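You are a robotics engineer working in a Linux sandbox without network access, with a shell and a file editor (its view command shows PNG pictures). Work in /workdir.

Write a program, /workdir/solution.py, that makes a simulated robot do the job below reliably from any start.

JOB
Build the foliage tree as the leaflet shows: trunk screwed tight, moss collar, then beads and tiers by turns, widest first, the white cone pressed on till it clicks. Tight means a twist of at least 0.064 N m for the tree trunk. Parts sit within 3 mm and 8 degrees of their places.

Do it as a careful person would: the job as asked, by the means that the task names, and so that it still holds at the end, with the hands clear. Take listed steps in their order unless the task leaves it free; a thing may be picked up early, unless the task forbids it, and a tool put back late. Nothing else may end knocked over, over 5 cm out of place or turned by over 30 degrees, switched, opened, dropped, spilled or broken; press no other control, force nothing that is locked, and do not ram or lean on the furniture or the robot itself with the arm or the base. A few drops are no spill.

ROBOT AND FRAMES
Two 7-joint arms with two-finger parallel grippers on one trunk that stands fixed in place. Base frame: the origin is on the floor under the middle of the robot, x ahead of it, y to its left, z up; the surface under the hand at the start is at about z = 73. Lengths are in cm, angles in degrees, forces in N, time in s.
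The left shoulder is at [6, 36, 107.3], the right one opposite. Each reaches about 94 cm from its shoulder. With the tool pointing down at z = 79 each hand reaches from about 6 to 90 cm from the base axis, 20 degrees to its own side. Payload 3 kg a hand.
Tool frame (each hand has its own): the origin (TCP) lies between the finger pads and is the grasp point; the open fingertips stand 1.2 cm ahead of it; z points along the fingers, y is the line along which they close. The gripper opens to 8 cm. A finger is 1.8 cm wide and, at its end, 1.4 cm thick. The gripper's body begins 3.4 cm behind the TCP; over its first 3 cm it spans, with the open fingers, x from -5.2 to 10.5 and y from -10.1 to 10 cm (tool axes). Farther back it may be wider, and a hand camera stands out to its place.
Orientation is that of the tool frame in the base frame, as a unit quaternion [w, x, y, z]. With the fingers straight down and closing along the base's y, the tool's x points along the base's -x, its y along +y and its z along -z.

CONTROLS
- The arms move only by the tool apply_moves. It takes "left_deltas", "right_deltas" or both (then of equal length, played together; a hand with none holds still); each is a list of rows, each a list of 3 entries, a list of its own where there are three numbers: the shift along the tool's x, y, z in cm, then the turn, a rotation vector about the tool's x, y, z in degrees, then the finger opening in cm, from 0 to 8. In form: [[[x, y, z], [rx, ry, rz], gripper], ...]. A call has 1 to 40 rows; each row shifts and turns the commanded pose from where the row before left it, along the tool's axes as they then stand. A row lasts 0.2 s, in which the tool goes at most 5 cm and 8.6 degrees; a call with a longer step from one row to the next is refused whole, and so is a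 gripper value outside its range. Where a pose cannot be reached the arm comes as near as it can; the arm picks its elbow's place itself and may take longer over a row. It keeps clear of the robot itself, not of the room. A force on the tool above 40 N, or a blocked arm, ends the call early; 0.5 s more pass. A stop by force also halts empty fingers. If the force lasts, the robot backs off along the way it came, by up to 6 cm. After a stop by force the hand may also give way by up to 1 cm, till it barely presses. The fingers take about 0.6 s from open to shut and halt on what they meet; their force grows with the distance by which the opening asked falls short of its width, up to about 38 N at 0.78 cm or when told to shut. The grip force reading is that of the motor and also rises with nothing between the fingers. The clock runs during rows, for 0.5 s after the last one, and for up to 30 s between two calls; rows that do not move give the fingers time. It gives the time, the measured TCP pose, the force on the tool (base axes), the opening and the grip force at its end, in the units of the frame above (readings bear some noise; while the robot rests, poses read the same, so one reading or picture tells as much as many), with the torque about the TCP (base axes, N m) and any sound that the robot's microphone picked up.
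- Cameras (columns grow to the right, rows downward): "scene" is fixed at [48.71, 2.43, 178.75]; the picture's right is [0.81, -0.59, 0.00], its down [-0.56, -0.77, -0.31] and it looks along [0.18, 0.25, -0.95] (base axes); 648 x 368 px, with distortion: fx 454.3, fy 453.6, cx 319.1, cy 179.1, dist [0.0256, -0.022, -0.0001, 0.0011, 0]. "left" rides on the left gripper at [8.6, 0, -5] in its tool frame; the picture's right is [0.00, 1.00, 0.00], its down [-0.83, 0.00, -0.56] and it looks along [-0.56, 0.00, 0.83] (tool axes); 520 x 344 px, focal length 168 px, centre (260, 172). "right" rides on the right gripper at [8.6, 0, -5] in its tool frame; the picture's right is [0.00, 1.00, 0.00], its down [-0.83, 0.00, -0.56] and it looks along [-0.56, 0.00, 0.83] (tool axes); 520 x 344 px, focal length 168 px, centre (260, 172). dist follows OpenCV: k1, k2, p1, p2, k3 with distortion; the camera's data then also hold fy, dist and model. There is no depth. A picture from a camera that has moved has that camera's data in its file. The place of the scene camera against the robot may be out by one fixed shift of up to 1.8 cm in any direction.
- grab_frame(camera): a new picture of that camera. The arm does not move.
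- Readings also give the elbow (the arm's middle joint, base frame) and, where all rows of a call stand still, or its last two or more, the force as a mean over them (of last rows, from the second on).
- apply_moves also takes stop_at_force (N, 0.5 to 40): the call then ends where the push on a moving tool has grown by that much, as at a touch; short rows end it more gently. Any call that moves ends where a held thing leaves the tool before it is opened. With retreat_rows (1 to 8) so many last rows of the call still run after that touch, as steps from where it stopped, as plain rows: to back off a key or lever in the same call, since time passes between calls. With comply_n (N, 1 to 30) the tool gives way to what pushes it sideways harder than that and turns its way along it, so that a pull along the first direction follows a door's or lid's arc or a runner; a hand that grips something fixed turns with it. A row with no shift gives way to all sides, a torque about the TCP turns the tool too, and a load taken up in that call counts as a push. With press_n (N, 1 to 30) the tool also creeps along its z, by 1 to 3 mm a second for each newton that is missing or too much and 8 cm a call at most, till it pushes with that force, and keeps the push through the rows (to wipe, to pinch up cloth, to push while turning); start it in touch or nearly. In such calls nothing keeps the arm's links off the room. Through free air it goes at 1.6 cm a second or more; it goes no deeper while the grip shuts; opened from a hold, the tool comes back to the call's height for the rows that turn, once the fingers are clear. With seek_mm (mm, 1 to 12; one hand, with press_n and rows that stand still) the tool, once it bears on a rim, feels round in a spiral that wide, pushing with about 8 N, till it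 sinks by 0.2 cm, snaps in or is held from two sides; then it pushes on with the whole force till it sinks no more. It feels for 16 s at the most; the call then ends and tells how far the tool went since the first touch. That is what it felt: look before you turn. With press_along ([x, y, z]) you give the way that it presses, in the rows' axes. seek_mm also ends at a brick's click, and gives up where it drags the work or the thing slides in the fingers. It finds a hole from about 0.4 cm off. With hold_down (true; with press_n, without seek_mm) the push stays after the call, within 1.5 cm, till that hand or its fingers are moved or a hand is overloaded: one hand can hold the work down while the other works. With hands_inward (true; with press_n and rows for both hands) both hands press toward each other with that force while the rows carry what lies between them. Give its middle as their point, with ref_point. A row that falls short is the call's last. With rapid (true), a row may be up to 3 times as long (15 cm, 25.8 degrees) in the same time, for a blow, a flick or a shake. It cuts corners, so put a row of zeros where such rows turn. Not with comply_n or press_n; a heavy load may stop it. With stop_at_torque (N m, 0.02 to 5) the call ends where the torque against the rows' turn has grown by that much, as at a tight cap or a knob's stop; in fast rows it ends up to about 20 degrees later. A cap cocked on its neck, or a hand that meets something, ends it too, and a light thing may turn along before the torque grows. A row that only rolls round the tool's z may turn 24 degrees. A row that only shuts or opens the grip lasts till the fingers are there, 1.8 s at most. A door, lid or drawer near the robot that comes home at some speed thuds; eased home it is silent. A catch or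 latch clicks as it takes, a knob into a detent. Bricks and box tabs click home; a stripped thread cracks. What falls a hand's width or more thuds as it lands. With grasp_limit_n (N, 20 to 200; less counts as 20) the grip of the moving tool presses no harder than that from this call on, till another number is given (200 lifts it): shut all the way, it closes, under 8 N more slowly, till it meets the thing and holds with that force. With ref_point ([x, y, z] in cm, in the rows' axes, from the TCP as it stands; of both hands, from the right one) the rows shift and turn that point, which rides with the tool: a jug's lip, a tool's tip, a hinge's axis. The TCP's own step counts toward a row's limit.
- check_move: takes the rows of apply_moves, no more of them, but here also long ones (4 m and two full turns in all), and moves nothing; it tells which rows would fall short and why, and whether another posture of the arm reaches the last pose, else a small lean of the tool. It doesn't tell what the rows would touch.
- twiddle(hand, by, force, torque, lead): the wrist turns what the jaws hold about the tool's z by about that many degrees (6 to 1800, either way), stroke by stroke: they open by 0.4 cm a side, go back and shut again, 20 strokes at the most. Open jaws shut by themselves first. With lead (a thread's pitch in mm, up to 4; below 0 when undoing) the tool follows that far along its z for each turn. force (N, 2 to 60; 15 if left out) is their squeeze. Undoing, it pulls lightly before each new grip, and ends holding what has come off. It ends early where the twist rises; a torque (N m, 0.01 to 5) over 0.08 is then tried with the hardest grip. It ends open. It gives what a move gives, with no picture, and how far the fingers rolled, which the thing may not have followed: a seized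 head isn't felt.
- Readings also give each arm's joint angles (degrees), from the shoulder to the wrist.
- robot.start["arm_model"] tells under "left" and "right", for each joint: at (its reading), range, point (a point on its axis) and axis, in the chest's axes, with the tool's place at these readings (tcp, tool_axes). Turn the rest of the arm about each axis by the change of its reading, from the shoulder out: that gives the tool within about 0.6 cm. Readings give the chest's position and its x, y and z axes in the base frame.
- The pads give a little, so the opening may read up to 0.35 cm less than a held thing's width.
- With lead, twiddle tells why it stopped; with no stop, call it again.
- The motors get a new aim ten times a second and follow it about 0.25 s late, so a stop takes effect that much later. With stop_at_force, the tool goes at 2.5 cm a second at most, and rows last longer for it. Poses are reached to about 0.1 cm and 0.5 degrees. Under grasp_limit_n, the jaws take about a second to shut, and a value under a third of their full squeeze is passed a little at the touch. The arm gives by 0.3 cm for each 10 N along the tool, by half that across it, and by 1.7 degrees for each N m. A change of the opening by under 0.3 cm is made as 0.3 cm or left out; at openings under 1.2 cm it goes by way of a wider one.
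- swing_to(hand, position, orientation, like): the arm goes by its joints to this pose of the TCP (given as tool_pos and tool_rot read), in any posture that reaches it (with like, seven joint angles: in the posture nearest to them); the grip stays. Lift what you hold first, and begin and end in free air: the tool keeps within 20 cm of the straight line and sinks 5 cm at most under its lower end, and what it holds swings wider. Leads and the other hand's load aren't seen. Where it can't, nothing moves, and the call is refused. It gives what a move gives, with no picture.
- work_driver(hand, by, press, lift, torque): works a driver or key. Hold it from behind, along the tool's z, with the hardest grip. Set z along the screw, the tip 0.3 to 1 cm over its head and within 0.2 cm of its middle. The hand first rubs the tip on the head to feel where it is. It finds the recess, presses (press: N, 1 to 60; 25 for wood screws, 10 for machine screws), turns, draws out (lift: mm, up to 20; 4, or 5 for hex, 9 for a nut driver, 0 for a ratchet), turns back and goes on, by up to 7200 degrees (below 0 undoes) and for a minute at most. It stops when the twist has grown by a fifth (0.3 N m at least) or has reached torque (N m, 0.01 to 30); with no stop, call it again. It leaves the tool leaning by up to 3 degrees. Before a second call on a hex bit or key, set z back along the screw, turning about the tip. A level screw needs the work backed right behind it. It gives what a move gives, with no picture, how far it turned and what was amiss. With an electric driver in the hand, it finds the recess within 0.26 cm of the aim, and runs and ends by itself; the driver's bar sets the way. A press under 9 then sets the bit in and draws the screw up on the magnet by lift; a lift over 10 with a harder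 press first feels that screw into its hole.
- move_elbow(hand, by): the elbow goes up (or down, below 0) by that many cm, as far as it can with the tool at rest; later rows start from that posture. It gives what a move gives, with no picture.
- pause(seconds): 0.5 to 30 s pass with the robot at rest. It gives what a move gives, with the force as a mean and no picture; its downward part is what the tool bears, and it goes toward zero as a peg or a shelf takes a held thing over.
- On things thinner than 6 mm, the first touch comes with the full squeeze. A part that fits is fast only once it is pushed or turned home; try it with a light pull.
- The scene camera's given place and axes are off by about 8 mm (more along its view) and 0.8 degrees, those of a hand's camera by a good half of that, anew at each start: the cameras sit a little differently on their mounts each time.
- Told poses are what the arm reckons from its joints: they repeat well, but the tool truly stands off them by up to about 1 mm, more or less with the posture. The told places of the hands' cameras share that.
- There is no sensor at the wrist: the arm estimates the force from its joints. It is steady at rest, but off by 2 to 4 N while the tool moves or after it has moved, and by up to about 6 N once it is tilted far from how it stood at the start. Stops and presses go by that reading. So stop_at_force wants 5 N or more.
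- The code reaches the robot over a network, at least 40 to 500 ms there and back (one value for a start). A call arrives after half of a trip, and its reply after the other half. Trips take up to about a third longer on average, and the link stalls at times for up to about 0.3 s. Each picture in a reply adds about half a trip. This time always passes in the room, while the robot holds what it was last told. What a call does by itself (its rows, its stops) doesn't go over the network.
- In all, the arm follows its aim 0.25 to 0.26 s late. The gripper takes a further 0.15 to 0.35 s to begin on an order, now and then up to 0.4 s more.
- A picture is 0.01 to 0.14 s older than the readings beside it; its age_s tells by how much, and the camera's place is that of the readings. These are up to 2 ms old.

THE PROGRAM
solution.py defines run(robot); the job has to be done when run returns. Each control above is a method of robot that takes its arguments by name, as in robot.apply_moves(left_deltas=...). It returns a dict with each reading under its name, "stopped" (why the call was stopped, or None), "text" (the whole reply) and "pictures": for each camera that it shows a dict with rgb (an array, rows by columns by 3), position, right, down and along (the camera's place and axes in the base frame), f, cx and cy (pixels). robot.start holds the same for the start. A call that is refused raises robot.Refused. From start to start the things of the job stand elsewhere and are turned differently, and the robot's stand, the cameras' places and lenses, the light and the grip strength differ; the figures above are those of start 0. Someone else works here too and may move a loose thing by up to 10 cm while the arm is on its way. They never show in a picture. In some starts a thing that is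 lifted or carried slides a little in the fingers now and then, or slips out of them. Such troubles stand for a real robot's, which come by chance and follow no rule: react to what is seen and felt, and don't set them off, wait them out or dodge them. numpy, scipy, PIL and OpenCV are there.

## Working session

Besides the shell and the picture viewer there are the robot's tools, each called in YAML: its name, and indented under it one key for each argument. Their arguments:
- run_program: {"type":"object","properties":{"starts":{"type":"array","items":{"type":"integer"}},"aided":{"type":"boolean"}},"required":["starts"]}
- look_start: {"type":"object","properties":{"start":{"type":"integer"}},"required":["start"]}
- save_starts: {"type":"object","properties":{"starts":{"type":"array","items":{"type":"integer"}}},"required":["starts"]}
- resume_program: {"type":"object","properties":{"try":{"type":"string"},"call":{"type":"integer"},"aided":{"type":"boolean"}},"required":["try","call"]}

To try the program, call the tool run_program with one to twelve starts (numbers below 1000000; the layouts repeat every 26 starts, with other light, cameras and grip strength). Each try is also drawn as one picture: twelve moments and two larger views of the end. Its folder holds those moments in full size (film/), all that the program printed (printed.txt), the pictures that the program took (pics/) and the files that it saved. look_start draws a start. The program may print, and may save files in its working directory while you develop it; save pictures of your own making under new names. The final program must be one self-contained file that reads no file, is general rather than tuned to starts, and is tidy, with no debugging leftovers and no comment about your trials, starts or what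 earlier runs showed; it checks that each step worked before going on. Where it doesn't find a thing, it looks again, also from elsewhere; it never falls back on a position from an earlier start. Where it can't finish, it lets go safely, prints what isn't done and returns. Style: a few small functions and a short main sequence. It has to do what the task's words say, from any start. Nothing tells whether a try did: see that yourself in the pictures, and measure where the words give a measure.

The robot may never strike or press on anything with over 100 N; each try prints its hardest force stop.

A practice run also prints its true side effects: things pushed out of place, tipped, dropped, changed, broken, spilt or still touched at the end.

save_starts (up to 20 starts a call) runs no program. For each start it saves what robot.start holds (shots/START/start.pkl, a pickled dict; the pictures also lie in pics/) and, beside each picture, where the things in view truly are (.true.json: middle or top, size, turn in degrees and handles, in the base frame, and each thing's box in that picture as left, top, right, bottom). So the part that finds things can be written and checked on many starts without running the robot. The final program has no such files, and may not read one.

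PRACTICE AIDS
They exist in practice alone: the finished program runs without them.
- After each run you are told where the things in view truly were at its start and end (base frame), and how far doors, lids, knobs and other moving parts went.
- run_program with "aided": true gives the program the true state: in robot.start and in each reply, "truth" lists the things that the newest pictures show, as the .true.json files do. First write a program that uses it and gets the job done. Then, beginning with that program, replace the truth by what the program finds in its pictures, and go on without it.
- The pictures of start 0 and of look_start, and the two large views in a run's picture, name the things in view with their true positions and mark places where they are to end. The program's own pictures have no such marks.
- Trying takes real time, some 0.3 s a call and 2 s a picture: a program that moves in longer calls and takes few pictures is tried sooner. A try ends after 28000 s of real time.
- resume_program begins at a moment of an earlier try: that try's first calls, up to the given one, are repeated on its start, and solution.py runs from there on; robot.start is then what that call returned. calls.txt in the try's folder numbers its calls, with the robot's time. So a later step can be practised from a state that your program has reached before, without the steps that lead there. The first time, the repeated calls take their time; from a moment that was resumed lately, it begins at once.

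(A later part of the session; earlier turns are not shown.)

```bash
cd /workdir && sed -n 1,250p src/d_job.py
```

```text
# ------------------------------------------------------------------------------------------------------------ the job

AROUND = np.r_[[0 * UP], 0.16 * compass(np.arange(0, 360, 60)), 0.32 * compass(np.arange(0, 360, 40))]


def grips(part):
    """The TCP places and tool axes that hold the part, and a cost for each."""
    kind = part.kind
    if part.stands:
        choices, sink = (YAWS, np.arange(-10, 41, 10), [kind.tips]), 0
    else:
        along = np.arange(kind.tips + 1.4, kind.tips / 3, -1.5)
        choices, sink = (bearing(part.axis) + np.array([0, 180]), np.arange(-30, 51, 10), along), min(kind.radius - 0.2, 0.8)
    yaw, lean, along = (each.ravel() for each in np.meshgrid(*choices))
    rots = attitude(yaw, lean)
    cost = 0.025 * np.abs(lean - (0 if kind is TRUNK else 15)) - 0.05 * along
    return part.foot + np.outer(along, part.axis) + np.outer(tip_drop(rots) - sink, UP), rots, cost


def in_tool(part, pos, rot):
    return Part(part.kind, (part.ends - pos) @ rot)


def best(findings):
    """Of findings that end in a score, the best one."""
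    return max(findings, key=lambda finding: finding[-1])


class Job:
    """What is known of the board and the parts, and the steps of the work."""

    high = property(lambda self: self.floor + 29)
    shoulder = property(lambda self: self.floor + BASE.height + SHOULDER)
    pin = property(lambda self: self.floor + BASE.height + TRUNK.height)
    seat = property(lambda self: self.tree(self.done + 1)[-1])
    load = property(lambda self: Part(self.held.kind, self.arm.pos + self.held.ends @ self.arm.rot.T))
    holding = property(lambda self: self.held is not None and self.arm.gap > 0.6 * self.held.kind.width)

    def __init__(self, robot):
        self.robot, self.arm, self.idle = robot, Arm(robot, "left"), Arm(robot, "right")
        self.done, self.tries, self.setbacks = 0, 0, 0  # parts on the tree; rounds since the last; setbacks in a row
        self.home, self.floor, self.wall, self.ahead = self.arm.shoulder, TABLE + BOARD, np.array([0, 0, 0, 99]), np.array([1.0, 0, 0])
        self.middle = self.half = self.wood = self.base = self.held = self.source = self.taken = None
        self.views, self.loose, self.holder, self.calibrated, self.fumbled = [], [], [], False, False

    def tree(self, count):
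        """The base and the first 'count' parts at their places."""
        parts, level = [Part.at(BASE, np.r_[self.base, self.floor])], self.floor + BASE.height
        for kind in ORDER[:count]:
            parts.append(Part.at(kind, np.r_[self.base, level]))
            level += kind.height * (kind is not TRUNK)
        return parts

    def others(self, part=None):
        return [other for other in self.loose if other is not part] + self.tree(self.done)

    def plan(self, places, rots, cost, opening, things):
        room = [(0, 0, 0, 0)] + self.holder + columns(things)
        return self.arm.plan(np.broadcast_to(places, (len(rots), 3)), rots, cost, self.high, opening, room, self.floor, self.wall)

    # Looking

    def look_down(self, aim):
        rots = attitude(YAWS, 30)
        stances = self.plan(np.r_[aim[:2], self.high] - 14 * self.ahead, rots, -8 * rots[:, :, 2] @ self.ahead, 8, [])
        require(stances, "the arm can't get to where it would look from")
        self.arm.swing(stances[0], self.high)
        return self.arm.look()

    def look_closely(self, point):
        """Two views of a point, from its left and right and from as low as the things allow."""
        for rise, lean in product(range(0, 24, 4), (15, 35)):
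            rots = attitude(YAWS, lean)
            lefts, rights = (self.plan(point + rise * UP + rots @ [0, side, -4], rots, -8 * rots[:, :, 2] @ self.ahead, 8, self.others())
                             for side in (-4, 4))
            for left, right in ((left, right) for left in lefts for right in rights if left.index == right.index and min(left.room, right.room) > 1.5):
                self.arm.swing(left, self.high)
                return [self.arm.look_from(stance.pos, stance.rot) for stance in (left, right)]
        raise OutOfReach("the arm can't get to where it would look from")

    def find_board(self):
        """The board is the largest patch of light wood; the leaflet stands behind it and leans back."""
        for aim in self.home + [(66, -10, 0), (66, -45, 0), (60, 25, 0)]:
            for _ in range(3):
                view, grid = self.look_down(aim), chart(aim, (40, 60), self.floor)
                tone = view.read(view.tone, grid)
                wood = (np.linalg.norm((tone - WOOD) * [1, 1, 0.3], axis=2) < 0.33) & (view.read(view.open, grid) > 0.9)
                patches = cv2.connectedComponents(cv2.morphologyEx(np.uint8(wood), cv2.MORPH_OPEN, np.ones((5, 5))))[1]
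                patch = patches == 1 + np.argmax(np.bincount(patches.ravel(), minlength=2)[1:])
                if patch.sum() * PITCH ** 2 < 400:
                    break
                corners = cv2.boxPoints(cv2.minAreaRect(np.float32(grid[patch][:, :2])))
                short, long = sorted(np.diff(corners[:3], axis=0), key=np.linalg.norm)
                self.middle, self.half = np.r_[corners.mean(0), 0], np.linalg.norm([short, long], axis=1) / 2
                self.ahead, self.wood = np.r_[unit(short) * np.sign(short[0]), 0], np.median(tone[patch], 0)
                if apart(aim, self.middle) < 4:
                    normal = 0.45 * UP - 0.89 * self.ahead
                    self.wall = np.r_[normal, -normal @ (self.middle + (self.half[0] + 2) * self.ahead + (self.floor - 1) * UP)]
                    return
                aim = self.middle
        self.middle = None
        raise Setback("the board is not in sight")

    def margin(self, points):
        """How far inside the board's edge the points lie."""
        return np.min(self.half - np.abs((points - self.middle) @ np.c_[self.ahead, np.cross(UP, self.ahead)]), -1)

    def resting(self, kind, place, axis=UP):
        """A part that stands or lies on the board, or on the table beside it."""
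        level = self.floor - BOARD * (self.margin(place) < 0) + (kind.rest + kind.height / 2 if axis[2] else kind.radius)
        return Part.about(kind, np.r_[place[:2], level], axis)

    def spot(self, kind, levels, hidden=(), near=None, span=0.0, heading=0.0):
        """The likeliest place for a thing of this kind in the overhead views, and its likeness there."""
        views = [view.without(hidden, self.floor) for view in self.views]
        grid = chart(self.middle, np.abs(np.c_[self.ahead, np.cross(UP, self.ahead)][:2]) @ self.half + 12, self.floor)
        score = np.mean([likeness(views, kind, grid + level * UP, span, heading) for level in levels], 0)
        on_table = -likeness(views, kind._replace(colours=("table", "wood")), grid, span, heading)
        score = np.where(self.margin(grid) > 0, score, np.minimum(score, on_table) - 0.1)
        score -= sum(apart(grid, other.foot) < (other.kind.radius if kind in TIERS else 2) for other in self.loose)
        score -= near is not None and apart(grid, near) > 11
        return grid.reshape(-1, 3)[score.argmax()], score.max()

    def survey(self):
        """Look over the whole board, after a setback from elsewhere, for the tree and the parts that are still loose."""
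        shift, spread = ((0, 0.55), (3, 0.4), (-4, 0.7))[self.setbacks % 3]
        middle, along = self.middle + shift * self.ahead, spread * self.half[1] * np.cross(UP, self.ahead)
        self.views, self.loose = [self.look_down(middle + side * along) for side in (0, 1, -1)], []
        for view in self.views:
            view.name_colours(self.wood)
        crown, level = (CROWN, 6.5) if TIERS[0] in ORDER[:self.done] else (BASE, 3.7)
        foot, score = self.spot(crown, [level], near=self.base)
        require(score > 0.4, "the tree's base is not in sight")
        if not self.done or apart(foot, self.base) > 1.5:
            self.base = foot[:2]
        if not self.done:
            self.find_trunk()
        hidden = columns(self.others()) + self.holder
        for kind in sorted(ORDER[max(1, self.done):], key=lambda kind: -kind.radius):
            foot, score = self.spot(kind, [1.2 if kind in TIERS else 0.7], hidden)
            if score > 0.33:
                self.loose.append(self.resting(kind, foot))
                hidden += [(*foot[:2], 0.8, self.floor + 2)] * (kind in TIERS)

    def find_trunk(self):
        """The trunk stands in its holder or on the base, or else it lies somewhere."""
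        foot = self.spot(TRUNK, range(5, 15))[0]
        trunk, score = fit(self.views, Part.at(TRUNK, foot + (BASE.height + 0.3) * UP * (apart(foot, self.base) < BASE.radius)), 1.5 * LEVEL)
        if score < 0.45:
            heading, middle, _ = best((heading, *self.spot(TRUNK, [1, 2.5], span=7, heading=heading)) for heading in range(0, 180, 10))
            trunk, score = fit(self.views, Part.about(TRUNK, middle + 2 * UP, compass(heading)), 1.5 * np.eye(3), 0.3)
        require(score > 0.4, "the trunk is not in sight")
        if trunk.stands and not self.holder:
            self.holder = [(*foot[:2], 3, self.floor + HOLDER)]
        self.loose.append(trunk)

    def find_stray(self, kind):
        """A small part that has fallen onto the tree or its base, in a list."""
        hidden = columns(self.tree(self.done)[1:2]) + self.holder
        levels = np.arange(3, self.seat.foot[2] - self.floor + 1.5)
        level, foot, score = best((level, *self.spot(kind, [level], hidden, self.base)) for level in levels)
        return [Part.at(kind, foot + (level - 0.7) * UP)] if score > 0.33 and kind not in TIERS else []

    def examine(self, part):
        """See from close by how a loose part stands or lies."""
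        kind, guesses = part.kind, []
        views = self.look_closely(part.ends[1] if part.stands else part.middle + 6 * UP)
        found, score = fit(views, part, 1.2 * LEVEL, profile=TIP if kind is TRUNK and part.stands else None)
        if not part.stands:
            guesses = [part, Part(kind, part.ends[::-1])]
        elif score < 0.55 and kind is not TRUNK:
            headings = bearing(self.home - part.foot) + np.arange(-75, {BEAD: 90, CONE: 270}.get(kind, -75), 30)
            guesses = [part] + [Part.at(kind, part.foot + kind.radius * UP - 0.6 * axis, axis) for axis in compass(headings)]
        found, score = best([(found, score + 0.08 * part.stands)]
                            + [fit(views, guess, np.diag([1, 1, 1.6]), min(0.35, 1.5 / kind.height)) for guess in guesses])
        require(score > 0.42, f"the {kind.name} has gone from its place")
        flat = self.resting(kind, found.middle, UP if found.stands else compass(bearing(found.axis)))
        found = flat if np.abs(flat.ends - found.ends)[:, 2].max() < 0.7 else found
        self.loose = [found if other is part else other for other in self.loose]
        return found

    def calibrate(self):
        """Feel the board's level beside the collar, and find the camera's mount from views of it from two sides."""
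        collar = next((part for part in self.loose if part.kind is COLLAR), None)
        require(collar, "the moss collar is not in sight")
        things = [Part(part.kind._replace(radius=part.kind.radius + 5 * (part.kind is TRUNK)), part.ends) for part in self.others(collar)]
        collar = fit(self.views, collar, [*(1.5 * LEVEL), 3 * UP])[0]
        places, rots, _ = grips(collar)
        stances = self.plan(places, rots, 3 * np.abs(rots[:, 2, 0]), 8, things)
        opposite = [stance for stance in stances if stance.rot[:, 1] @ stances[0].rot[:, 1] < -0.9]
        require(opposite, "there is no room to look round the moss collar")
        views = []
        for stance in (stances[0], opposite[0]):
            self.arm.swing(stance, self.high)
            for side, rise in ((0, 16), (-5, 7), (5, 7), (0, 3)):
                views.append(self.arm.look_from(stance.pos + side * stance.rot[:, 1] + rise * UP, stance.rot))
        require(self.arm.feel(5, step=0.15), "the fingers did not find the board")
        self.arm.rest()
        floor = self.arm.pos[2] - tip_drop(self.arm.rot)
        self.arm.rise(self.arm.pos[2] + 5)
        mount, worst = solve_mount(views, Part.at(COLLAR, np.r_[collar.foot[:2], floor]), self.arm.mount)
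        require(worst < 6, "the views of the moss collar disagree")
        self.arm.mount, self.floor, self.calibrated = mount, floor, True

    def sight_trunk(self, views):
        """Measure where the trunk stands; False if it isn't about where it was."""
        covered = self.seat.foot[2] > self.shoulder - 3
        tip, score = fit(views, self.tree(1)[1], 1.2 * LEVEL, profile=TIP[1:] if covered else TIP)
        if score > 0.45:
            self.base = tip.foot[:2]
        return score > 0.45

    def inspect(self):
        """Look at the tree, and count the next part as done if it is home."""
        seat, cone = self.seat, ORDER[self.done] is CONE
        views = self.look_closely(np.r_[self.base, self.pin + 4 * cone])
        if self.arm.snapped if cone else self.sight_trunk(views):
            self.done += rim_colour(views, self.seat, self.wood) == ("green" if seat.kind in TIERS else seat.kind.colours[0])

    # Handling

    def deliveries(self, held, rot, goal, things):
        """The stances that bring a part, taken with the tool axes rot, to its goal."""
        heading = bearing(rot @ held.axis)
        axis, yaws = (UP, YAWS) if goal.stands else (compass(heading), bearing(goal.axis) - heading + np.array([-20, 0, 20]))
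        turns = Rotation.from_rotvec(np.outer(yaws, UP), degrees=True) * Rotation.align_vectors(axis, rot @ held.axis)[0]
        rots = turns.as_matrix() @ rot
        return self.plan(goal.foot - rots @ held.foot, rots, np.zeros(len(rots)), held.kind.width + 1.2, things)

    def choose(self, part, goal, things):
        """A stance in which to take the part so that it can be brought to its goal, or None."""
        tried = set()
        for stance in self.plan(*grips(part), part.kind.width + 1.6, self.others(part)):
            held = in_tool(part, stance.pos, stance.rot)
            hold = tuple(held.ends.round(1).ravel())
            if hold not in tried and self.deliveries(held, stance.rot, goal, things):
                return stance
            tried.add(hold)

    def take(self, part, stance):
        """Look at the part once more from just above it, and grip it."""
        arm, kind, tall = self.arm, part.kind, part.kind is TRUNK and part.stands
        arm.swing(stance, self.high)
        view = arm.look_from(stance.pos + (7 if tall else 4.5) * UP, stance.rot)
        found, score = fit([view], part, 0.8 * LEVEL, profile=TIP if tall else None)
        require(score > 0.42, f"the {kind.name} has gone from its place")
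        pos, arm.opening = stance.pos + found.foot - part.foot, kind.width + 1.6
        arm.settle(pos + (3 if tall else 1.2) * UP, stance.rot)
        arm.feel(arm.pos[2] - pos[2], step=0.3)
        require(arm.pos[2] - pos[2] < 0.5, f"the fingers landed on something by the {kind.name}")
```

```bash
cd /workdir && sed -n 251,480p src/d_job.py
```

```text
        arm.grip(0)
        require(-0.6 < arm.gap - kind.width < 0.3, f"the fingers missed the {kind.name}")
        self.source, self.taken, self.held = found, arm.rot, Part(kind, in_tool(found, arm.pos, arm.rot).ends * [1, 0, 1])
        self.loose = [other for other in self.loose if other is not part]

    def carry(self, goal, level, things, side=0.0):
        """Bring the held part's foot to a level over its goal, or that far to one side of it."""
        stances = self.deliveries(self.held, self.taken, goal, things)
        require(stances, f"the {goal.kind.name} can't be brought to its place")
        self.arm.swing(stances[0], self.high)
        self.arm.settle(np.r_[goal.foot[:2], level] + side * stances[0].rot[:, 1], stances[0].rot, self.held.foot)

    def touch_off(self, level, lift):
        """Feel for a known level with the held part, to learn how far that has slid in the fingers."""
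        arm = self.arm
        require(arm.feel(self.load.foot[2] - level + 0.7, step=0.2) and self.holding, f"the {self.held.kind.name} finds no footing")
        arm.rest()
        self.held = Part(self.held.kind, self.held.ends - (self.load.foot[2] - level) * arm.rot[2])
        arm.go(arm.pos + lift * UP)

    def lower(self, goal, rim):
        """Lower the held part from over a rim to its goal, feeling round till it goes in."""
        rot, level = Rotation.align_vectors(goal.axis, self.load.axis)[0].as_matrix() @ self.arm.rot, rim + 0.6
        for offset in AROUND:
            self.arm.settle(np.r_[goal.foot[:2], level] + offset, rot, self.held.foot)
            self.arm.feel(level - goal.foot[2], step=0.2)
            require(self.holding, f"the {goal.kind.name} slipped out")
            if self.load.foot[2] < goal.foot[2] + 0.7:
                return
            level = self.load.foot[2] + 0.4
        raise Setback(f"the {goal.kind.name} does not go on")

    def release(self):
        """Let go, rise clear and open wide."""
        self.arm.grip(self.held.kind.width + 1.4 if self.held else max(self.arm.opening, self.arm.gap + 1.4))
        self.held = None
        self.arm.move(np.r_[self.arm.pos[:2], min(self.high, self.arm.pos[2] + 6)])
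        self.arm.opening = 8

    def set_down(self, goal):
        """Put the held part on the board, or the trunk into its holder."""
        level = goal.foot[2]
        self.carry(goal, level + HOLDER + 1.5, self.others())
        if goal.kind is TRUNK and goal.stands:
            self.lower(Part(TRUNK, goal.ends + UP), level + HOLDER + 0.5)
        self.arm.feel(self.load.foot[2] - level - 0.05)
        self.release()

    def free_places(self, part):
        """Places on the board that are clear of all else; first those near the working arm, last those behind the tree."""
        grid, size = chart(self.middle, (50, 50), self.floor)[::6, ::6].reshape(-1, 3), max(part.kind.radius, 4.3)
        things = np.array(self.holder + columns(self.others(part)))
        free = (apart(grid[:, None], things) - things[:, 2]).min(1) > size + 1
        grid = grid[free & (self.margin(grid) > 4.3) & (apart(grid, self.base) > 18.3)]
        behind = (grid[:, :2] - self.base) @ self.ahead[:2] > 8
        return grid[np.argsort(apart(grid, self.home) + 0.3 * apart(grid, part.foot) + 30 * behind)]

    def relocate(self, part):
        """Move a part to where it is easy to take. A lying trunk is stood up, a smaller part turned toward the arm."""
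        kind = part.kind
        for place in self.free_places(part)[::3]:
            goal = self.resting(kind, place, UP if part.stands or kind is TRUNK else compass(bearing(self.home - place)))
            stance = self.choose(part, goal, self.others(part))
            if stance:
                self.take(part, stance)
                return self.set_down(goal)
        raise OutOfReach(f"the {kind.name} is out of the hand's reach")

    def change_hands(self):
        self.arm.park(self.high)
        self.arm, self.idle = self.idle, self.arm

    def pass_over(self, part):
        """Have the other arm bring a part within reach."""
        self.change_hands()
        try:
            self.relocate(self.examine(part))
        finally:
            self.recover()
            self.change_hands()

    def cramped(self):
        """A part that can be taken now, but hardly once the tree stands."""
        rings = [part for part in self.loose if part.kind is not TRUNK]
        for part in rings:
            built = max(i for i, kind in enumerate(ORDER) if kind is part.kind)
            now, later = (self.plan(*grips(part), part.kind.width + 1.6, things) for things in
                          (self.others(part), [other for other in rings if other is not part] + self.tree(built)))
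            if now and not (later and later[0].room > 2):
                return part

    # Building

    def advance(self):
        """Check the last step, look over the board and do the next thing."""
        if self.middle is None:
            self.find_board()
        if self.done and self.fumbled:
            self.free_tip()
        if self.done:
            self.inspect()
        if self.done == len(ORDER):
            return
        self.survey()
        if not self.calibrated:
            return self.calibrate()
        cramped = None if self.done or self.tries > 10 else self.cramped()
        if cramped:
            return self.relocate(self.examine(cramped))
        kind = ORDER[self.done]
        parts = sorted((part for part in self.loose if part.kind is kind), key=lambda part: apart(part.foot, self.base))
        if kind is TRUNK and parts[0].stands and apart(parts[0].foot, self.base) < 0.8:
            return self.screw_trunk()
        if len(parts) < ORDER[self.done:].count(kind) and self.setbacks < 5:
            parts = self.find_stray(kind) + parts
        require(parts, f"the {kind.name} is not in sight")
        try:
            self.fetch(self.examine(parts[0]))
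        except OutOfReach:
            self.pass_over(parts[0])

    def fetch(self, part):
        """Take the next part and put it on, or else move it to a better place."""
        kind, level = part.kind, self.seat.foot[2]
        level = level if kind in (TRUNK, CONE) else max(level + 0.2, self.pin - 3.9 - kind.tips)
        goal, things = Part.at(kind, np.r_[self.base, level]), [other for other in self.others(part) if other.kind is not TRUNK]
        stance = (part.stands or kind is not TRUNK) and self.choose(part, goal, things)
        if not stance:
            return self.relocate(part)
        self.take(part, stance)
        self.fumbled = True
        (self.stand_trunk if kind is TRUNK else self.mount_part)(goal, things)
        self.fumbled = False
        self.release()

    def stand_trunk(self, goal, things):
        """Stand the trunk on the base's stud."""
        arm, top = self.arm, self.floor + BASE.height
        self.carry(goal, top + STUD + 2, things, side=3)
        self.touch_off(top, STUD + 0.8)
        view = arm.look()
        (trunk, seen), (base, score) = fit([view], self.load, (), 0.07, 0.83, FOOT), fit([view], self.tree(0)[0], 1.2 * LEVEL)
        require(seen > 0.4, "the trunk sits badly in the fingers")
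        require(score > 0.33, "the base has gone from its place")
        self.held = in_tool(trunk, arm.pos, arm.rot)
        self.lower(Part.at(TRUNK, np.r_[base.foot[:2], goal.foot[2]]), top + STUD)
        require(self.load.foot[2] > top + 0.22, "the trunk has missed the stud")

    def straddle(self, level, opening, turn=0):
        """Bring the fingers straight down round the trunk's tip, to have their ends at that level."""
        pos, rots = np.r_[self.base, level + 1.2], attitude(YAWS, 0)
        stances = self.plan(pos, rots, -3 * np.abs(rots[:, :, 1] @ compass(turn + 90)), opening, self.tree(0))
        require(stances, "the trunk is out of the hand's reach")
        self.arm.swing(stances[0], self.high)
        self.arm.opening = opening
        self.arm.settle(pos + 4.5 * UP, stances[0].rot)
        self.arm.feel(4.5, step=0.3)

    def screw_trunk(self):
        require(self.sight_trunk(self.look_closely(np.r_[self.base, self.pin + 0.4])), "the trunk is not standing on the base")
        self.straddle(self.shoulder - 2.2, 6)
        for _ in range(4):
            stopped = self.arm.call("twiddle", hand=self.arm.side, by=1800, force=15, torque=0.11, lead=1.25)
            if stopped:
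                break
        self.release()
        require("torque asked" in (stopped or ""), "the trunk does not get tight")
        self.done, self.fumbled = 1, False

    def mount_part(self, goal, things):
        """Thread a ring onto the trunk, to slide home from there, or put the cone on."""
        self.carry(goal, self.pin + 2, things, side=0.85 if goal.kind is CONE else 1.1)
        self.touch_off(self.pin, 0.6)
        self.arm.snapped = False
        self.lower(goal, self.pin)
        if goal.kind is CONE:
            self.press_cone()

    def press_cone(self):
        for force in (25, 35):
            if not self.arm.snapped:
                self.arm.feel(1.2, step=0.1, force=force)
        require(self.arm.snapped, "the cone does not click")

    def free_tip(self):
        """Pinch at the tip from two sides: a fallen ring that is caught there slides home, and the cone gets pressed on."""
        kind, self.fumbled = ORDER[self.done], False
        for turn in (0, 90):
            self.straddle(self.shoulder + kind.tips + (0.5 if kind is CONE else 0.1), kind.width + 2.2, turn)
            self.arm.grip(kind.width - 0.9)
            caught = self.arm.gap > kind.width - 0.6
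            if caught and kind is CONE:
                self.press_cone()
            self.arm.grip(kind.width + 1.4)
            self.release()
            if not caught or kind is CONE:
                return

    def recover(self):
        """Put back what the hand still holds, and get it free."""
        try:
            if self.holding:
                self.set_down(self.source)
        except (Setback, self.robot.Refused):
            self.arm.feel(self.arm.pos[2] - self.floor, step=0.5)
        self.release()


def run(robot):
    job = Job(robot)
    job.idle.park(job.high)
    complaint = "no headway"
    while job.done < len(ORDER) and job.tries < 20:
        done = job.done
        try:
            job.advance()
            job.setbacks = 0
        except (Setback, robot.Refused) as trouble:
            complaint, job.setbacks = str(trouble), job.setbacks + 1
            print("Setback:", complaint)
            job.recover()
        job.tries = 0 if job.done > done else job.tries + 1
    job.arm.park(job.high + 4)
    left = ", ".join(kind.name for kind in ORDER[job.done:])
    print(f"Not done ({complaint}): {left}." if left else "The tree is built.")
```

```bash
cd /workdir && cat src/z_debug.py src/y_drops.py dev/plans.txt dev/mkdrops.py dev/rep.py build.sh dev/n.sh; cat dev/mock.py
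```

```text
# ---------------------------------------------------------------- development logging
import pickle as _pickle, sys as _sys, time as _time, traceback as _tb
np.set_printoptions(precision=2, suppress=True, linewidth=200)
_LINES = []
_NAMES = {"moss collar": "moss collar", "spacer bead": "bead", "white cone topper": "white cone", "tree trunk": "trunk", "concrete tree base": "base",
          **{k + " tier": k + " tier" for k in ("widest", "wide", "middle", "narrow", "narrowest")}}
def note(*a):
    _LINES.append(' '.join(map(str, a)))
def _where():
    f = _sys._getframe(2); out = []
    while f:
        n = f.f_code.co_name
        if n in vars(Job) and n != 'advance' or n == 'solve_mount': out.append(n)
        f = f.f_back
    return '/'.join(out[::-1])
class Logged:
    def __init__(s, robot):
        s.r = robot; s.start = robot.start; s.Refused = robot.Refused; s.last = robot.start; s.log = []; s.n = 0; s.fits = []
        s.truth = robot.start.get('truth')
    def __getattr__(s, name):
        def f(**kw):
            s.n += 1
            try: r = getattr(s.r, name)(**kw)
            except s.Refused as e:
                note(f'  #{s.n} {name} REFUSED {e}'); raise
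            if r.get('truth') is not None: s.truth = r['truth']
            if name == 'grab_frame':
                p = r['pictures'][kw['camera']]
                s.log.append(dict(n=s.n, tag=_where(), cam=kw['camera'], done=JOB.done, mount=JOB.arm.mount, floor=JOB.floor, held=JOB.held and (JOB.held.kind.name, JOB.held.ends),
                                  pic={k: (cv2.imencode('.png', v)[1] if k == 'rgb' else v) for k, v in p.items()},
                                  state={k: v for k, v in s.last.items() if k not in ('pictures', 'truth', 'text', 'arm_model')}, truth=r.get('truth')))
            elif name != 'check_move':
                s.last = r
                extra = [l for l in r['text'].split('\n') if not l.startswith(('left', 'right', 'chest', 'clock', 'truth', 'stops so far'))]
                h = 'right' if 'right_deltas' in kw or kw.get('hand') == 'right' or name == 'pause' and JOB.arm.side == 'right' else 'left'
                note(f"  #{s.n} {r['clock']:.0f}s {name[:5]} {_where()[-24:]} {r[h+'_tool_pos']} gap {r[h+'_finger_gap']} F {r[h+'_force']} q {[round(a) for a in r[h+'_joint angles']]}", ' | '.join(e[:70] for e in extra))
            return r
        return f
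    def save(s):
        open('notes.txt', 'w').write('\n'.join(_LINES) + '\n')
        _pickle.dump(dict(log=s.log, fits=s.fits, start={k: v for k, v in s.start.items() if k != 'pictures'}), open('log.pkl', 'wb'))
def _true(kind, near):
    c = [t for t in LOG.truth or [] if _NAMES.get(t['name']) == kind.name]
    if not c: return ''
    t = min(c, key=lambda t: np.linalg.norm(np.array(t['centre']) - near.ends.mean(0)))
    return f"err {(near.ends.mean(0) - t['centre'])[:2]} top {near.ends[:, 2].max() - t['foot_top_z'][1]:.2f} tilt {t['tilt']}"
_fit = fit
def fit(views, part, *a, **k):
    p, sc = _fit(views, part, *a, **k); w = _where()
    if 'solve_mount' not in w:
        note(f'FIT {w} {p.kind.name} pic{len(LOG.log) - 1} score {sc:.2f} foot {p.foot} moved {p.foot - part.foot} axis {p.axis}', _true(p.kind, p))
        LOG.fits.append(dict(tag=w, pic=len(LOG.log) - 1, views=len(views), kind=p.kind.name, start=part.ends, ends=p.ends, score=sc))
    return p, sc
_solve = solve_mount
def solve_mount(views, target, mount):
    m, w = _solve(views, target, mount); note('MOUNT', m[:3], np.degrees(m[3:] - mount[3:]), 'worst %.1f' % w, 'floor %.2f' % target.foot[2]); return m, w
def _wrap(name, after=None):
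    old = getattr(Job, name)
    def new(self, *a, **k):
        r = old(self, *a, **k)
        if after: after(self, a, r)
        return r
    setattr(Job, name, new)
_init = Job.__init__
def _new_init(self, robot):
    global JOB
    JOB = self; _init(self, robot)
Job.__init__ = _new_init
_wrap('spot', lambda j, a, r: _SPOTS.append(f'{a[0].name[:9]}({r[0][0]:.1f},{r[0][1]:.1f}):{r[1]:.2f}'))
_SPOTS = []
_wrap('survey', lambda j, a, r: (note(f'SURVEY done={j.done} pic{len(LOG.log) - 1}', *_SPOTS), _SPOTS.clear()))
_wrap('find_board', lambda j, a, r: note('BOARD', j.middle, j.half, j.ahead, j.wood))
_wrap('choose', lambda j, a, r: note('CHOOSE', a[0].kind.name, a[0].foot, '->', a[1].foot, r and f'room {r.room:.1f} z {r.rot[:, 2]} q {r.posture.round()}'))
_wrap('find_stray', lambda j, a, r: (note('STRAY', r, *_SPOTS), _SPOTS.clear()))
_wrap('examine', lambda j, a, r: note('EXAMINED', r.kind.name, r.foot, r.axis, _true(r.kind, r)))
_wrap('inspect', lambda j, a, r: note('INSPECTED done', j.done, 'base', j.base))
_wrap('touch_off', lambda j, a, r: note('TOUCHED', j.held.kind.name, 'slid %.2f' % ((in_tool(j.source, *_TOOK[-1]).foot - j.held.foot) @ j.arm.rot[2]), j.load.foot))
_TOOK = []
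_wrap('take', lambda j, a, r: _TOOK.append((j.arm.pos, j.arm.rot)))
_wrap('change_hands', lambda j, a, r: note('HANDS', j.arm.side))
_wrap('lower', lambda j, a, r: note('LOWERED', a[0].kind.name, j.load.foot, 'goal', a[0].foot))
_print = print
def print(*a):
    note('PRINT', *a); _print(f'[{LOG.n}]', *a)
_run = run
def run(robot):
    global LOG
    LOG = Logged(robot); t = _time.process_time()
    try: _run(LOG)
    except Exception as e: note(_tb.format_exc()); _print("CRASH", repr(e))
    finally: note('CPU', _time.process_time() - t); LOG.save()


# ---------------------------------------------------------------- development: drop things on purpose
_PLANS = __PLANS__
_move = Arm.move
_DROPPED = set()
def _scenario():
    return _PLANS.get(tuple(np.round(LOG.start['pictures']['scene']['position'], 2)))
def _drop_move(self, pos, rot=None, step=3.5, **options):
    plan = self.side == 'left' and JOB.held is not None and _scenario()
    if plan and self.gap > 1 and abs(pos[2] - self.pos[2]) > 4.6:
        where = _where(); key = (JOB.done, 'relocate' in where and JOB.held.kind.name)
        name = JOB.held.kind.name.split()[-1]; way = 'up' if pos[2] > self.pos[2] else 'down'
        rule = plan.get(('s' if key[1] else '') + name)
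        if rule and rule[0] == way and key not in _DROPPED and 'carry' in where and 'recover' not in where:
            _DROPPED.add(key)
            rng = np.random.default_rng(LOG.n); share = rng.uniform(*rule[1:3])
            off = np.r_[rng.normal(0, rule[3], 2), 0] if len(rule) > 3 else 0
            _move(self, self.pos + share * (pos - self.pos) + off, rot, step, **options)
            print('TEST DROP', JOB.held.kind.name, JOB.load.foot)
            self.grip(JOB.held.kind.width + 1.2); self.rest(); self.rest()
            _move(self, np.r_[self.pos[:2], JOB.high]); self.grip(0); self.state["stopped"] = "test drop"
            return 'test drop'
    return _move(self, pos, rot, step, **options)
Arm.move = _drop_move
{0:{'trunk':('up',0.3,0.9)},
 1:{'trunk':('down',0.1,0.8)},
 2:{'trunk':('down',0.1,0.8),'sbead':('up',0.5,1.0),'scone':('down',0.1,0.6)},
 3:{'collar':('down',0.1,0.9),'bead':('down',0.1,0.9),'tier':('down',0.1,0.9),'cone':('down',0.1,0.9)},
 4:{'collar':('up',0.5,1),'bead':('up',0.5,1),'tier':('up',0.5,1),'cone':('up',0.5,1),'scone':('up',0.5,1)},
 5:{'sbead':('down',0.1,0.6),'scone':('up',0.5,1),'bead':('down',0.1,0.9),'cone':('down',0.1,0.9)},
}
import pickle,sys,numpy as np
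plans=eval(open('/workdir/dev/plans.txt').read())
P={}
for s,p in plans.items():
    st=pickle.load(open(f'/workdir/shots/{s}/start.pkl','rb'))
    P[tuple(float(x) for x in np.round(st['pictures']['scene']['position'],2))]=p
assert len(P)==len(plans)
open('/workdir/dev/drops_gen.py','w').write(open('/workdir/src/y_drops.py').read().replace('__PLANS__',repr(P)))
import pickle,glob,cv2,numpy as np,sys,types
sys.path.insert(0,'/workdir/dev')
from logs import show
from scipy.spatial.transform import Rotation
np.set_printoptions(precision=2,suppress=True,linewidth=200)
S=types.ModuleType('S'); sys.modules['S']=S
exec(compile(''.join(open(f).read() for f in sorted(glob.glob('/workdir/src/[a-d]_*.py'))),'S','exec'),S.__dict__)
NAMES = {"moss collar": "moss collar", "spacer bead": "bead", "white cone topper": "white cone", "tree trunk": "trunk", "concrete tree base": "base",
          **{k + " tier": k + " tier" for k in ("widest", "wide", "middle", "narrow", "narrowest")}}
KINDS={k.name:k for k in (S.BASE,)+S.ORDER}
def load(run):
    d=pickle.load(open(sorted(glob.glob(f'/workdir/runs/*{run}*/log.pkl'))[-1],'rb'))
    for e in d['log']:
        e['pic']['rgb']=cv2.imdecode(e['pic']['rgb'],cv2.IMREAD_COLOR)
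        h=e['cam']
        e['pos']=np.array(e['state'][h+'_tool_pos']); e['rot']=Rotation.from_quat(np.roll(e['state'][h+'_tool_rot'],-1)).as_matrix(); e['gap']=e['state'][h+'_finger_gap']
        e['things']=[dict(kind=NAMES[t['name']],p=np.array(t['centre']),tilt=t['tilt'],z=t['foot_top_z'],yaw=t['yaw']) for t in e['truth'] or [] if t['name'] in NAMES]
    return d
def view(e,mount=None): return S.View(e['pic'],e['pos'],e['rot'],e['mount'] if mount is None else mount)
PAL=np.array([(230,200,150),(120,100,80),(60,110,200),(150,255,0),(0,120,0),(0,220,200),(170,170,170),(130,50,0),(255,200,0),(255,0,255),(255,255,255)],np.uint8)
def draw(rgb,v,part,col=(255,0,0),sc=1):
    off,lev,w=S.strokes(part,v.eye)
    px=v.project(part.foot+lev*(part.ends[1]-part.foot)+off)
    for l,ww in zip(px,w):
        for a,b,x in zip(l[:-1],l[1:],ww):
            if x>0: cv2.circle(rgb,tuple(int(round(c*16)) for c in ((a+b)/2+0.5)*sc-0.5),12,col,-1,cv2.LINE_AA,4)
    return rgb
def zoom(e,v,parts,half=60,sc=3,cols=((255,0,0),(0,0,255),(255,255,0))):
    im=cv2.resize(e['pic']['rgb'],None,fx=sc,fy=sc,interpolation=cv2.INTER_CUBIC)
    for p,c in zip(parts,cols): draw(im,v,p,c,sc)
    c=(v.project(parts[0].ends.mean(0))*sc).astype(int)
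    im=cv2.copyMakeBorder(im,*[half*sc]*4,cv2.BORDER_CONSTANT)
    return im[max(c[1],0):c[1]+2*half*sc,max(c[0],0):c[0]+2*half*sc]
def fake_job(d,e):
    st=pickle.load(open('/workdir/shots/1/start.pkl','rb'))
    st={**st,**d['start']}
    r=types.SimpleNamespace(start={**pickle.load(open('/workdir/shots/1/start.pkl','rb'))})
    j=S.Job(r); j.arm.state=e['state']; j.arm.mount=e['mount']; j.floor=e['floor']; j.done=e['done']
    j.middle,j.half=np.array([76.2,27.5,0]),np.array([16,41.]); 
    n=0.45*S.UP-0.89*j.ahead; j.wall=np.r_[n,-n@(j.middle+(j.half[0]+2)*j.ahead+(j.floor-1)*S.UP)]
    return j
def wood_of(e):
    v=view(e); g=S.chart((76.2,27.5),(15,40),74.1); t=v.read(v.tone,g)
    m=(np.linalg.norm((t-S.WOOD)*[1,1,.3],axis=2)<0.33)&(v.read(v.open,g)>.9)
    return np.median(t[m],0)
def survey(d,i,verbose=True):
    L=d['log']; j=fake_job(d,L[i]); j.wood=wood_of(L[1]); it=iter(L[i-2:i+1])
    if j.done: j.base=np.array([67.7,27.5]); j.holder=[(67.7,16,3,77.1)]
    j.look_down=lambda m: view(next(it))
    sp=j.spot; out=[]
    def spot(k,*a,**kw):
        r=sp(k,*a,**kw); out.append(f'{k.name[:9]}({r[0][0]:.1f},{r[0][1]:.1f}):{r[1]:.2f}'); return r
    j.spot=spot; j.survey()
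    if verbose: print(*out)
    return j
def old(run):
    """views of an 011 run, with the mount solved from the low views"""
    import logs
    L=logs.load(run); H=[e for e in L if e['cam']=='left']
    e=H[0]; p=e['pic']
    m0=np.r_[(p['position']-e['pos'])@e['rot'],Rotation.from_matrix(e['rot'].T@np.transpose([p[a] for a in ('right','down','along')])).as_rotvec()]
    for e in H:
        e['mount']=m0
        for t in e['things']: t['kind']={'collar':'moss collar','topper':'white cone','widest':'widest tier','wide':'wide tier','middle':'middle tier','narrow':'narrow tier','narrowest':'narrowest tier'}.get(t['kind'],t['kind'])
    low=[e for e in H if e['tag'].startswith('low')]
    c=[t for t in low[0]['things'] if t['kind']=='moss collar'][0]
    m,w=S.solve_mount([view(e) for e in low],S.Part.at(S.COLLAR,np.r_[c['p'][:2],74.1]),m0)
    for e in H: e['mount']=m
    return H,w
#!/bin/bash
cd /workdir; cat src/[a-d]_*.py $1 $2 > solution.py; python -m py_compile solution.py; rm -rf __pycache__; wc -l solution.py
#!/bin/bash
# n.sh RUN from to [all]
f=$(ls -d /workdir/runs/*$1*|tail -1)/notes.txt
awk -v a=${2:-0} -v b=${3:-99999} -v all=${4:-0} '/^  #/{n=substr($1,2)+0} n>=a&&n<=b{ if ($0 ~ /^  #/ && !all && $0 !~ /stopped|heard|REFUSED/) next; print}' $f | sed 's/(left hand): the force on the tool changed by as muc/touch/; s/ q \[[^]]*\] stopped/ stopped/' | cut -c1-${W:-230}
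"""A crude stand-in robot, to catch exceptions and to try the planner on odd poses."""
from rep import *
import copy,time
UP=S.UP
def rgb(name):
    a,b,c=np.array(S.COLOURS[name])+[-0.35,-0.26,2.58] if name in S.COLOURS else {'dark':(0.5,0.1,1.9),'white':(0.3,.2,2.6),'hub':(0.63,-.22,2.26)}[name]
    g=2*c; return tuple(float(x) for x in np.clip(np.exp([g-a/3,g,g+b])-12,0,255))
class Mock:
    class Refused(Exception): pass
    def __init__(s,start=1,drop=None,verbose=False):
        s.start=pickle.load(open(f'/workdir/shots/{start}/start.pkl','rb')); s.arm=S.Arm(s,'left'); s.state={k:v for k,v in s.start.items()}
        s.pos,s.rot,s.gap,s.q=s.arm.pos,s.arm.rot,8.0,s.arm.joints; a=S.Arm(s,'right'); s.other=(a,a.pos,a.rot,8.0,a.joints); s.held=None; s.n=0; s.drop=drop; s.verbose=verbose; s.clicked=False
        T=S.TIERS; P=lambda k,x,y: S.Part.at(k,np.array([x,y,74.1+k.rest]))
        s.parts=[P(S.BASE,67.7,27.5),P(S.TRUNK,67.7,16),P(S.COLLAR,67.2,40),P(S.CONE,85.4,30.5)]+[P(S.BEAD,*p) for p in ((70.2,9),(72.3,3),(79.7,21.7),(79.7,27.5),(79.7,33.3))]+[P(k,*p) for k,p in zip(T,((82.7,58),(83.7,-3.5),(81.7,11.3),(79.7,42.7),(69.2,50)))]
        s.stack=78.1; s.order=[]; s.axis=np.array([67.7,27.5,0]); s.worst=99
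    def use(s,h):
        if h!=s.arm.side: s.other,(s.arm,s.pos,s.rot,s.gap,s.q)=(s.arm,s.pos,s.rot,s.gap,s.q),s.other
    def reply(s,stopped=None,text=''):
        s.n+=1; s.state=dict(s.state,stopped=stopped,text=text,**{s.arm.side+k:v for k,v in dict(_tool_pos=s.pos.round(2).tolist(),_tool_rot=np.roll(Rotation.from_matrix(s.rot).as_quat(),1).tolist(),_finger_gap=s.gap).items()})
        s.state[s.arm.side+'_joint angles']=s.q.tolist(); return s.state
    def pause(s,**k): return s.reply()
    def sync(s):
        if s.held: s.parts[s.held[0]]=S.Part(s.parts[s.held[0]].kind,s.pos+s.held[1]@s.rot.T)
    def swing_to(s,hand,position,orientation,like):
        s.use(hand); s.pos,s.rot,s.q=np.array(position),Rotation.from_quat(np.roll(orientation,-1)).as_matrix(),np.array(like); s.sync(); return s.reply()
    def support(s,p,held=False):
        d=S.apart(p.foot,s.axis); k=p.kind
        if not p.stands: return 74.1+k.radius
        if k is S.TRUNK: return 78.5 if d<.25 else 79.5 if d<1.15 else 78.1 if d<5.5 else 74.1
        if S.apart(s.parts[1].foot,s.axis)<.3 and d<k.width/2+.3: return 93.3 if d>.25 else s.stack if k is not S.CONE else 92.1 if s.clicked else 92.5
        return 74.1+k.rest
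    def let_go(s):
        i=s.held[0]; p=s.parts[i]; s.held=None; z=s.support(p)
        if p.stands and S.apart(p.foot,s.axis)<.25:
            s.parts[i]=S.Part.at(p.kind,s.axis+z*UP)
            if p.kind is not S.TRUNK and i not in s.order: s.stack+=p.kind.height; s.order.append(i)
        else: s.parts[i]=S.Part.at(p.kind,np.r_[p.foot[:2],z],UP if p.stands else S.compass(S.bearing(p.axis)))
    def apply_moves(s,left_deltas=None,right_deltas=None,stop_at_force=None):
        s.use('left' if left_deltas else 'right'); left_deltas=left_deltas or right_deltas
        assert 1<=len(left_deltas)<=40; text=''
        for sh,tu,g in left_deltas:
            assert np.linalg.norm(sh)<=5 and np.linalg.norm(tu)<=8.6 and 0<=g<=8
            s.pos=s.pos+s.rot@sh; s.rot=s.rot@Rotation.from_rotvec(tu,degrees=True).as_matrix(); s.sync()
            if s.held and g>s.gap+.2: s.let_go()
            if not s.held:
                for i,p in enumerate(s.parts[1:],1):
                    e=(p.ends-s.pos)@s.rot; pts=np.linspace(*e,40)
                    if g<p.kind.width<=s.gap+.01 and ((np.abs(pts[:,1])<1)&(np.abs(pts[:,0])<1.3)&(np.abs(pts[:,2])<1.2)).any(): s.held=(i,e*[1,0,1]); s.gap=p.kind.width-.12; s.sync(); break
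                else: s.gap=g
            if s.held and s.drop and (new:=s.drop(s,s.parts[s.held[0]])) is not None:
                s.parts[s.held[0]]=new; s.held=None; s.gap=0; return s.reply('left the tool')
            under=74.1-(s.pos[2]-S.tip_drop(s.rot))
            if s.held:
                p=s.parts[s.held[0]]
                if p.kind is S.CONE and (stop_at_force or 0)>20 and S.apart(p.foot,s.axis)<.25 and not s.clicked: s.clicked=True; text='heard: snap'
                under=max(under,s.support(p)-p.foot[2]) if (s.rot@sh)[2]<-1e-3 else under
            if under>0.01: s.pos=s.pos+under*UP; s.sync(); return s.reply('touch',text)
        q,spare=s.arm.inverse(s.pos[None],s.rot[None],s.q[None]); s.q=q[0]; s.worst=min(s.worst,spare[0])
        return s.reply(None,text)
    def twiddle(s,**k):
        ok=S.apart(s.parts[1].foot,s.axis)<.3 and S.apart(s.pos,s.axis)<.5
        if ok: s.parts[1]=S.Part.at(S.TRUNK,s.axis+78.1*UP)
        s.gap=2.5; return s.reply('the torque asked for' if ok else None)
    def grab_frame(s,camera):
        pic=dict(s.start['pictures'][camera],rgb=np.zeros((344,520,3),np.uint8)); v=S.View(pic,s.pos,s.rot,s.arm.mount)
        yy,xx=np.mgrid[:344,:520]; ray=np.dstack([(xx-v.centre[0])/v.focal,(yy-v.centre[1])/v.focal,np.ones_like(xx)])@v.axes.T
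        hit=v.eye+ray*((74.1-v.eye[2])/np.minimum(ray[...,2],-1e-3))[...,None]
        im=np.where(((np.abs(hit[...,0]-76.2)<16)&(np.abs(hit[...,1]-27.5)<41))[...,None],rgb('wood'),rgb('table')).astype(np.uint8)
        solids=[]
        def cyl(p,r0,z0,r1,z1,col,dz=0):
            a,b=np.linalg.svd([p.axis])[2][1:]; t=np.linspace(0,6.283,32)[:,None]; c=np.cos(t)*a+np.sin(t)*b
            pts=np.r_[p.foot+z0*p.axis+r0*c,p.foot+z1*p.axis+r1*c]; solids.append((max(p.foot[2]+z*p.axis[2] for z in (z0,z1))+dz,pts,col))
        for p in s.parts:
            k=p.kind
            if k is S.BASE: cyl(p,4.45,0,5.7,3.5,'grey'); cyl(p,5.7,3.5,5.4,4,'grey')
            elif k is S.TRUNK: [cyl(p,.76,z,.76,z+.5,'brown',-.3) for z in np.arange(0,13.9,.5)]; cyl(p,.36,14,.36,15.2,'brown')
            elif k is S.CONE: cyl(p,1,0,1,1.35,'gold'); cyl(p,.6,1.8,1,2.8,'white'); cyl(p,1,2.8,.6,4.1,'white')
            elif k in S.TIERS: cyl(p,k.radius,0,1.5,.6,k.colours[0]); cyl(p,1.4,0.6,1.4,1.35,'hub'); cyl(p,.86,1.35,.86,1.35,'dark',.01)
            else: cyl(p,k.radius,0.05,k.radius,k.height-.05,k.colours[0]); p.stands and cyl(p,.7,k.height,.7,k.height,'shade',.01)
        for _,pts,col in sorted(solids,key=lambda x:x[0]):
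            if ((pts-v.eye)@v.axes[:,2]).min()>1: cv2.fillConvexPoly(im,cv2.convexHull((v.project(pts)*16).astype(np.int32)),rgb(col),cv2.LINE_AA,4)
        pic['rgb']=np.clip(im+np.random.normal(0,2,im.shape),0,255).astype(np.uint8); s.pic=pic['rgb']; s.n+=1
        return {'pictures':{camera:pic}}
def lying(k,x,y,h): return S.Part.about(k,np.array([x,y,74.1+k.radius]),S.compass(h))
if __name__=='__main__':
    todo={**({S.TRUNK:lying(S.TRUNK,74,16,60)} if sys.argv[-1]=="t" else {}),S.CONE:lying(S.CONE,66,-4,20),S.BEAD:lying(S.BEAD,66,60,70)} if len(sys.argv)>1 else {}
    m=Mock(drop=lambda s,p: todo.pop(p.kind,None) if p.foot[2]>85 else None); t=time.time()
    if todo: m.parts[10]=S.Part.at(S.TIERS[1],np.array([85.5,-7,74.4]))
    _f=S.Job.examine
    def ex(j,p):
        r=_f(j,p); r.stands or print('examined',r.kind.name,r.foot,r.axis); return r
    S.Job.examine=ex
    S.run(m); print(m.n,[m.parts[i].kind.name for i in m.order],m.clicked,m.worst,time.time()-t)
```

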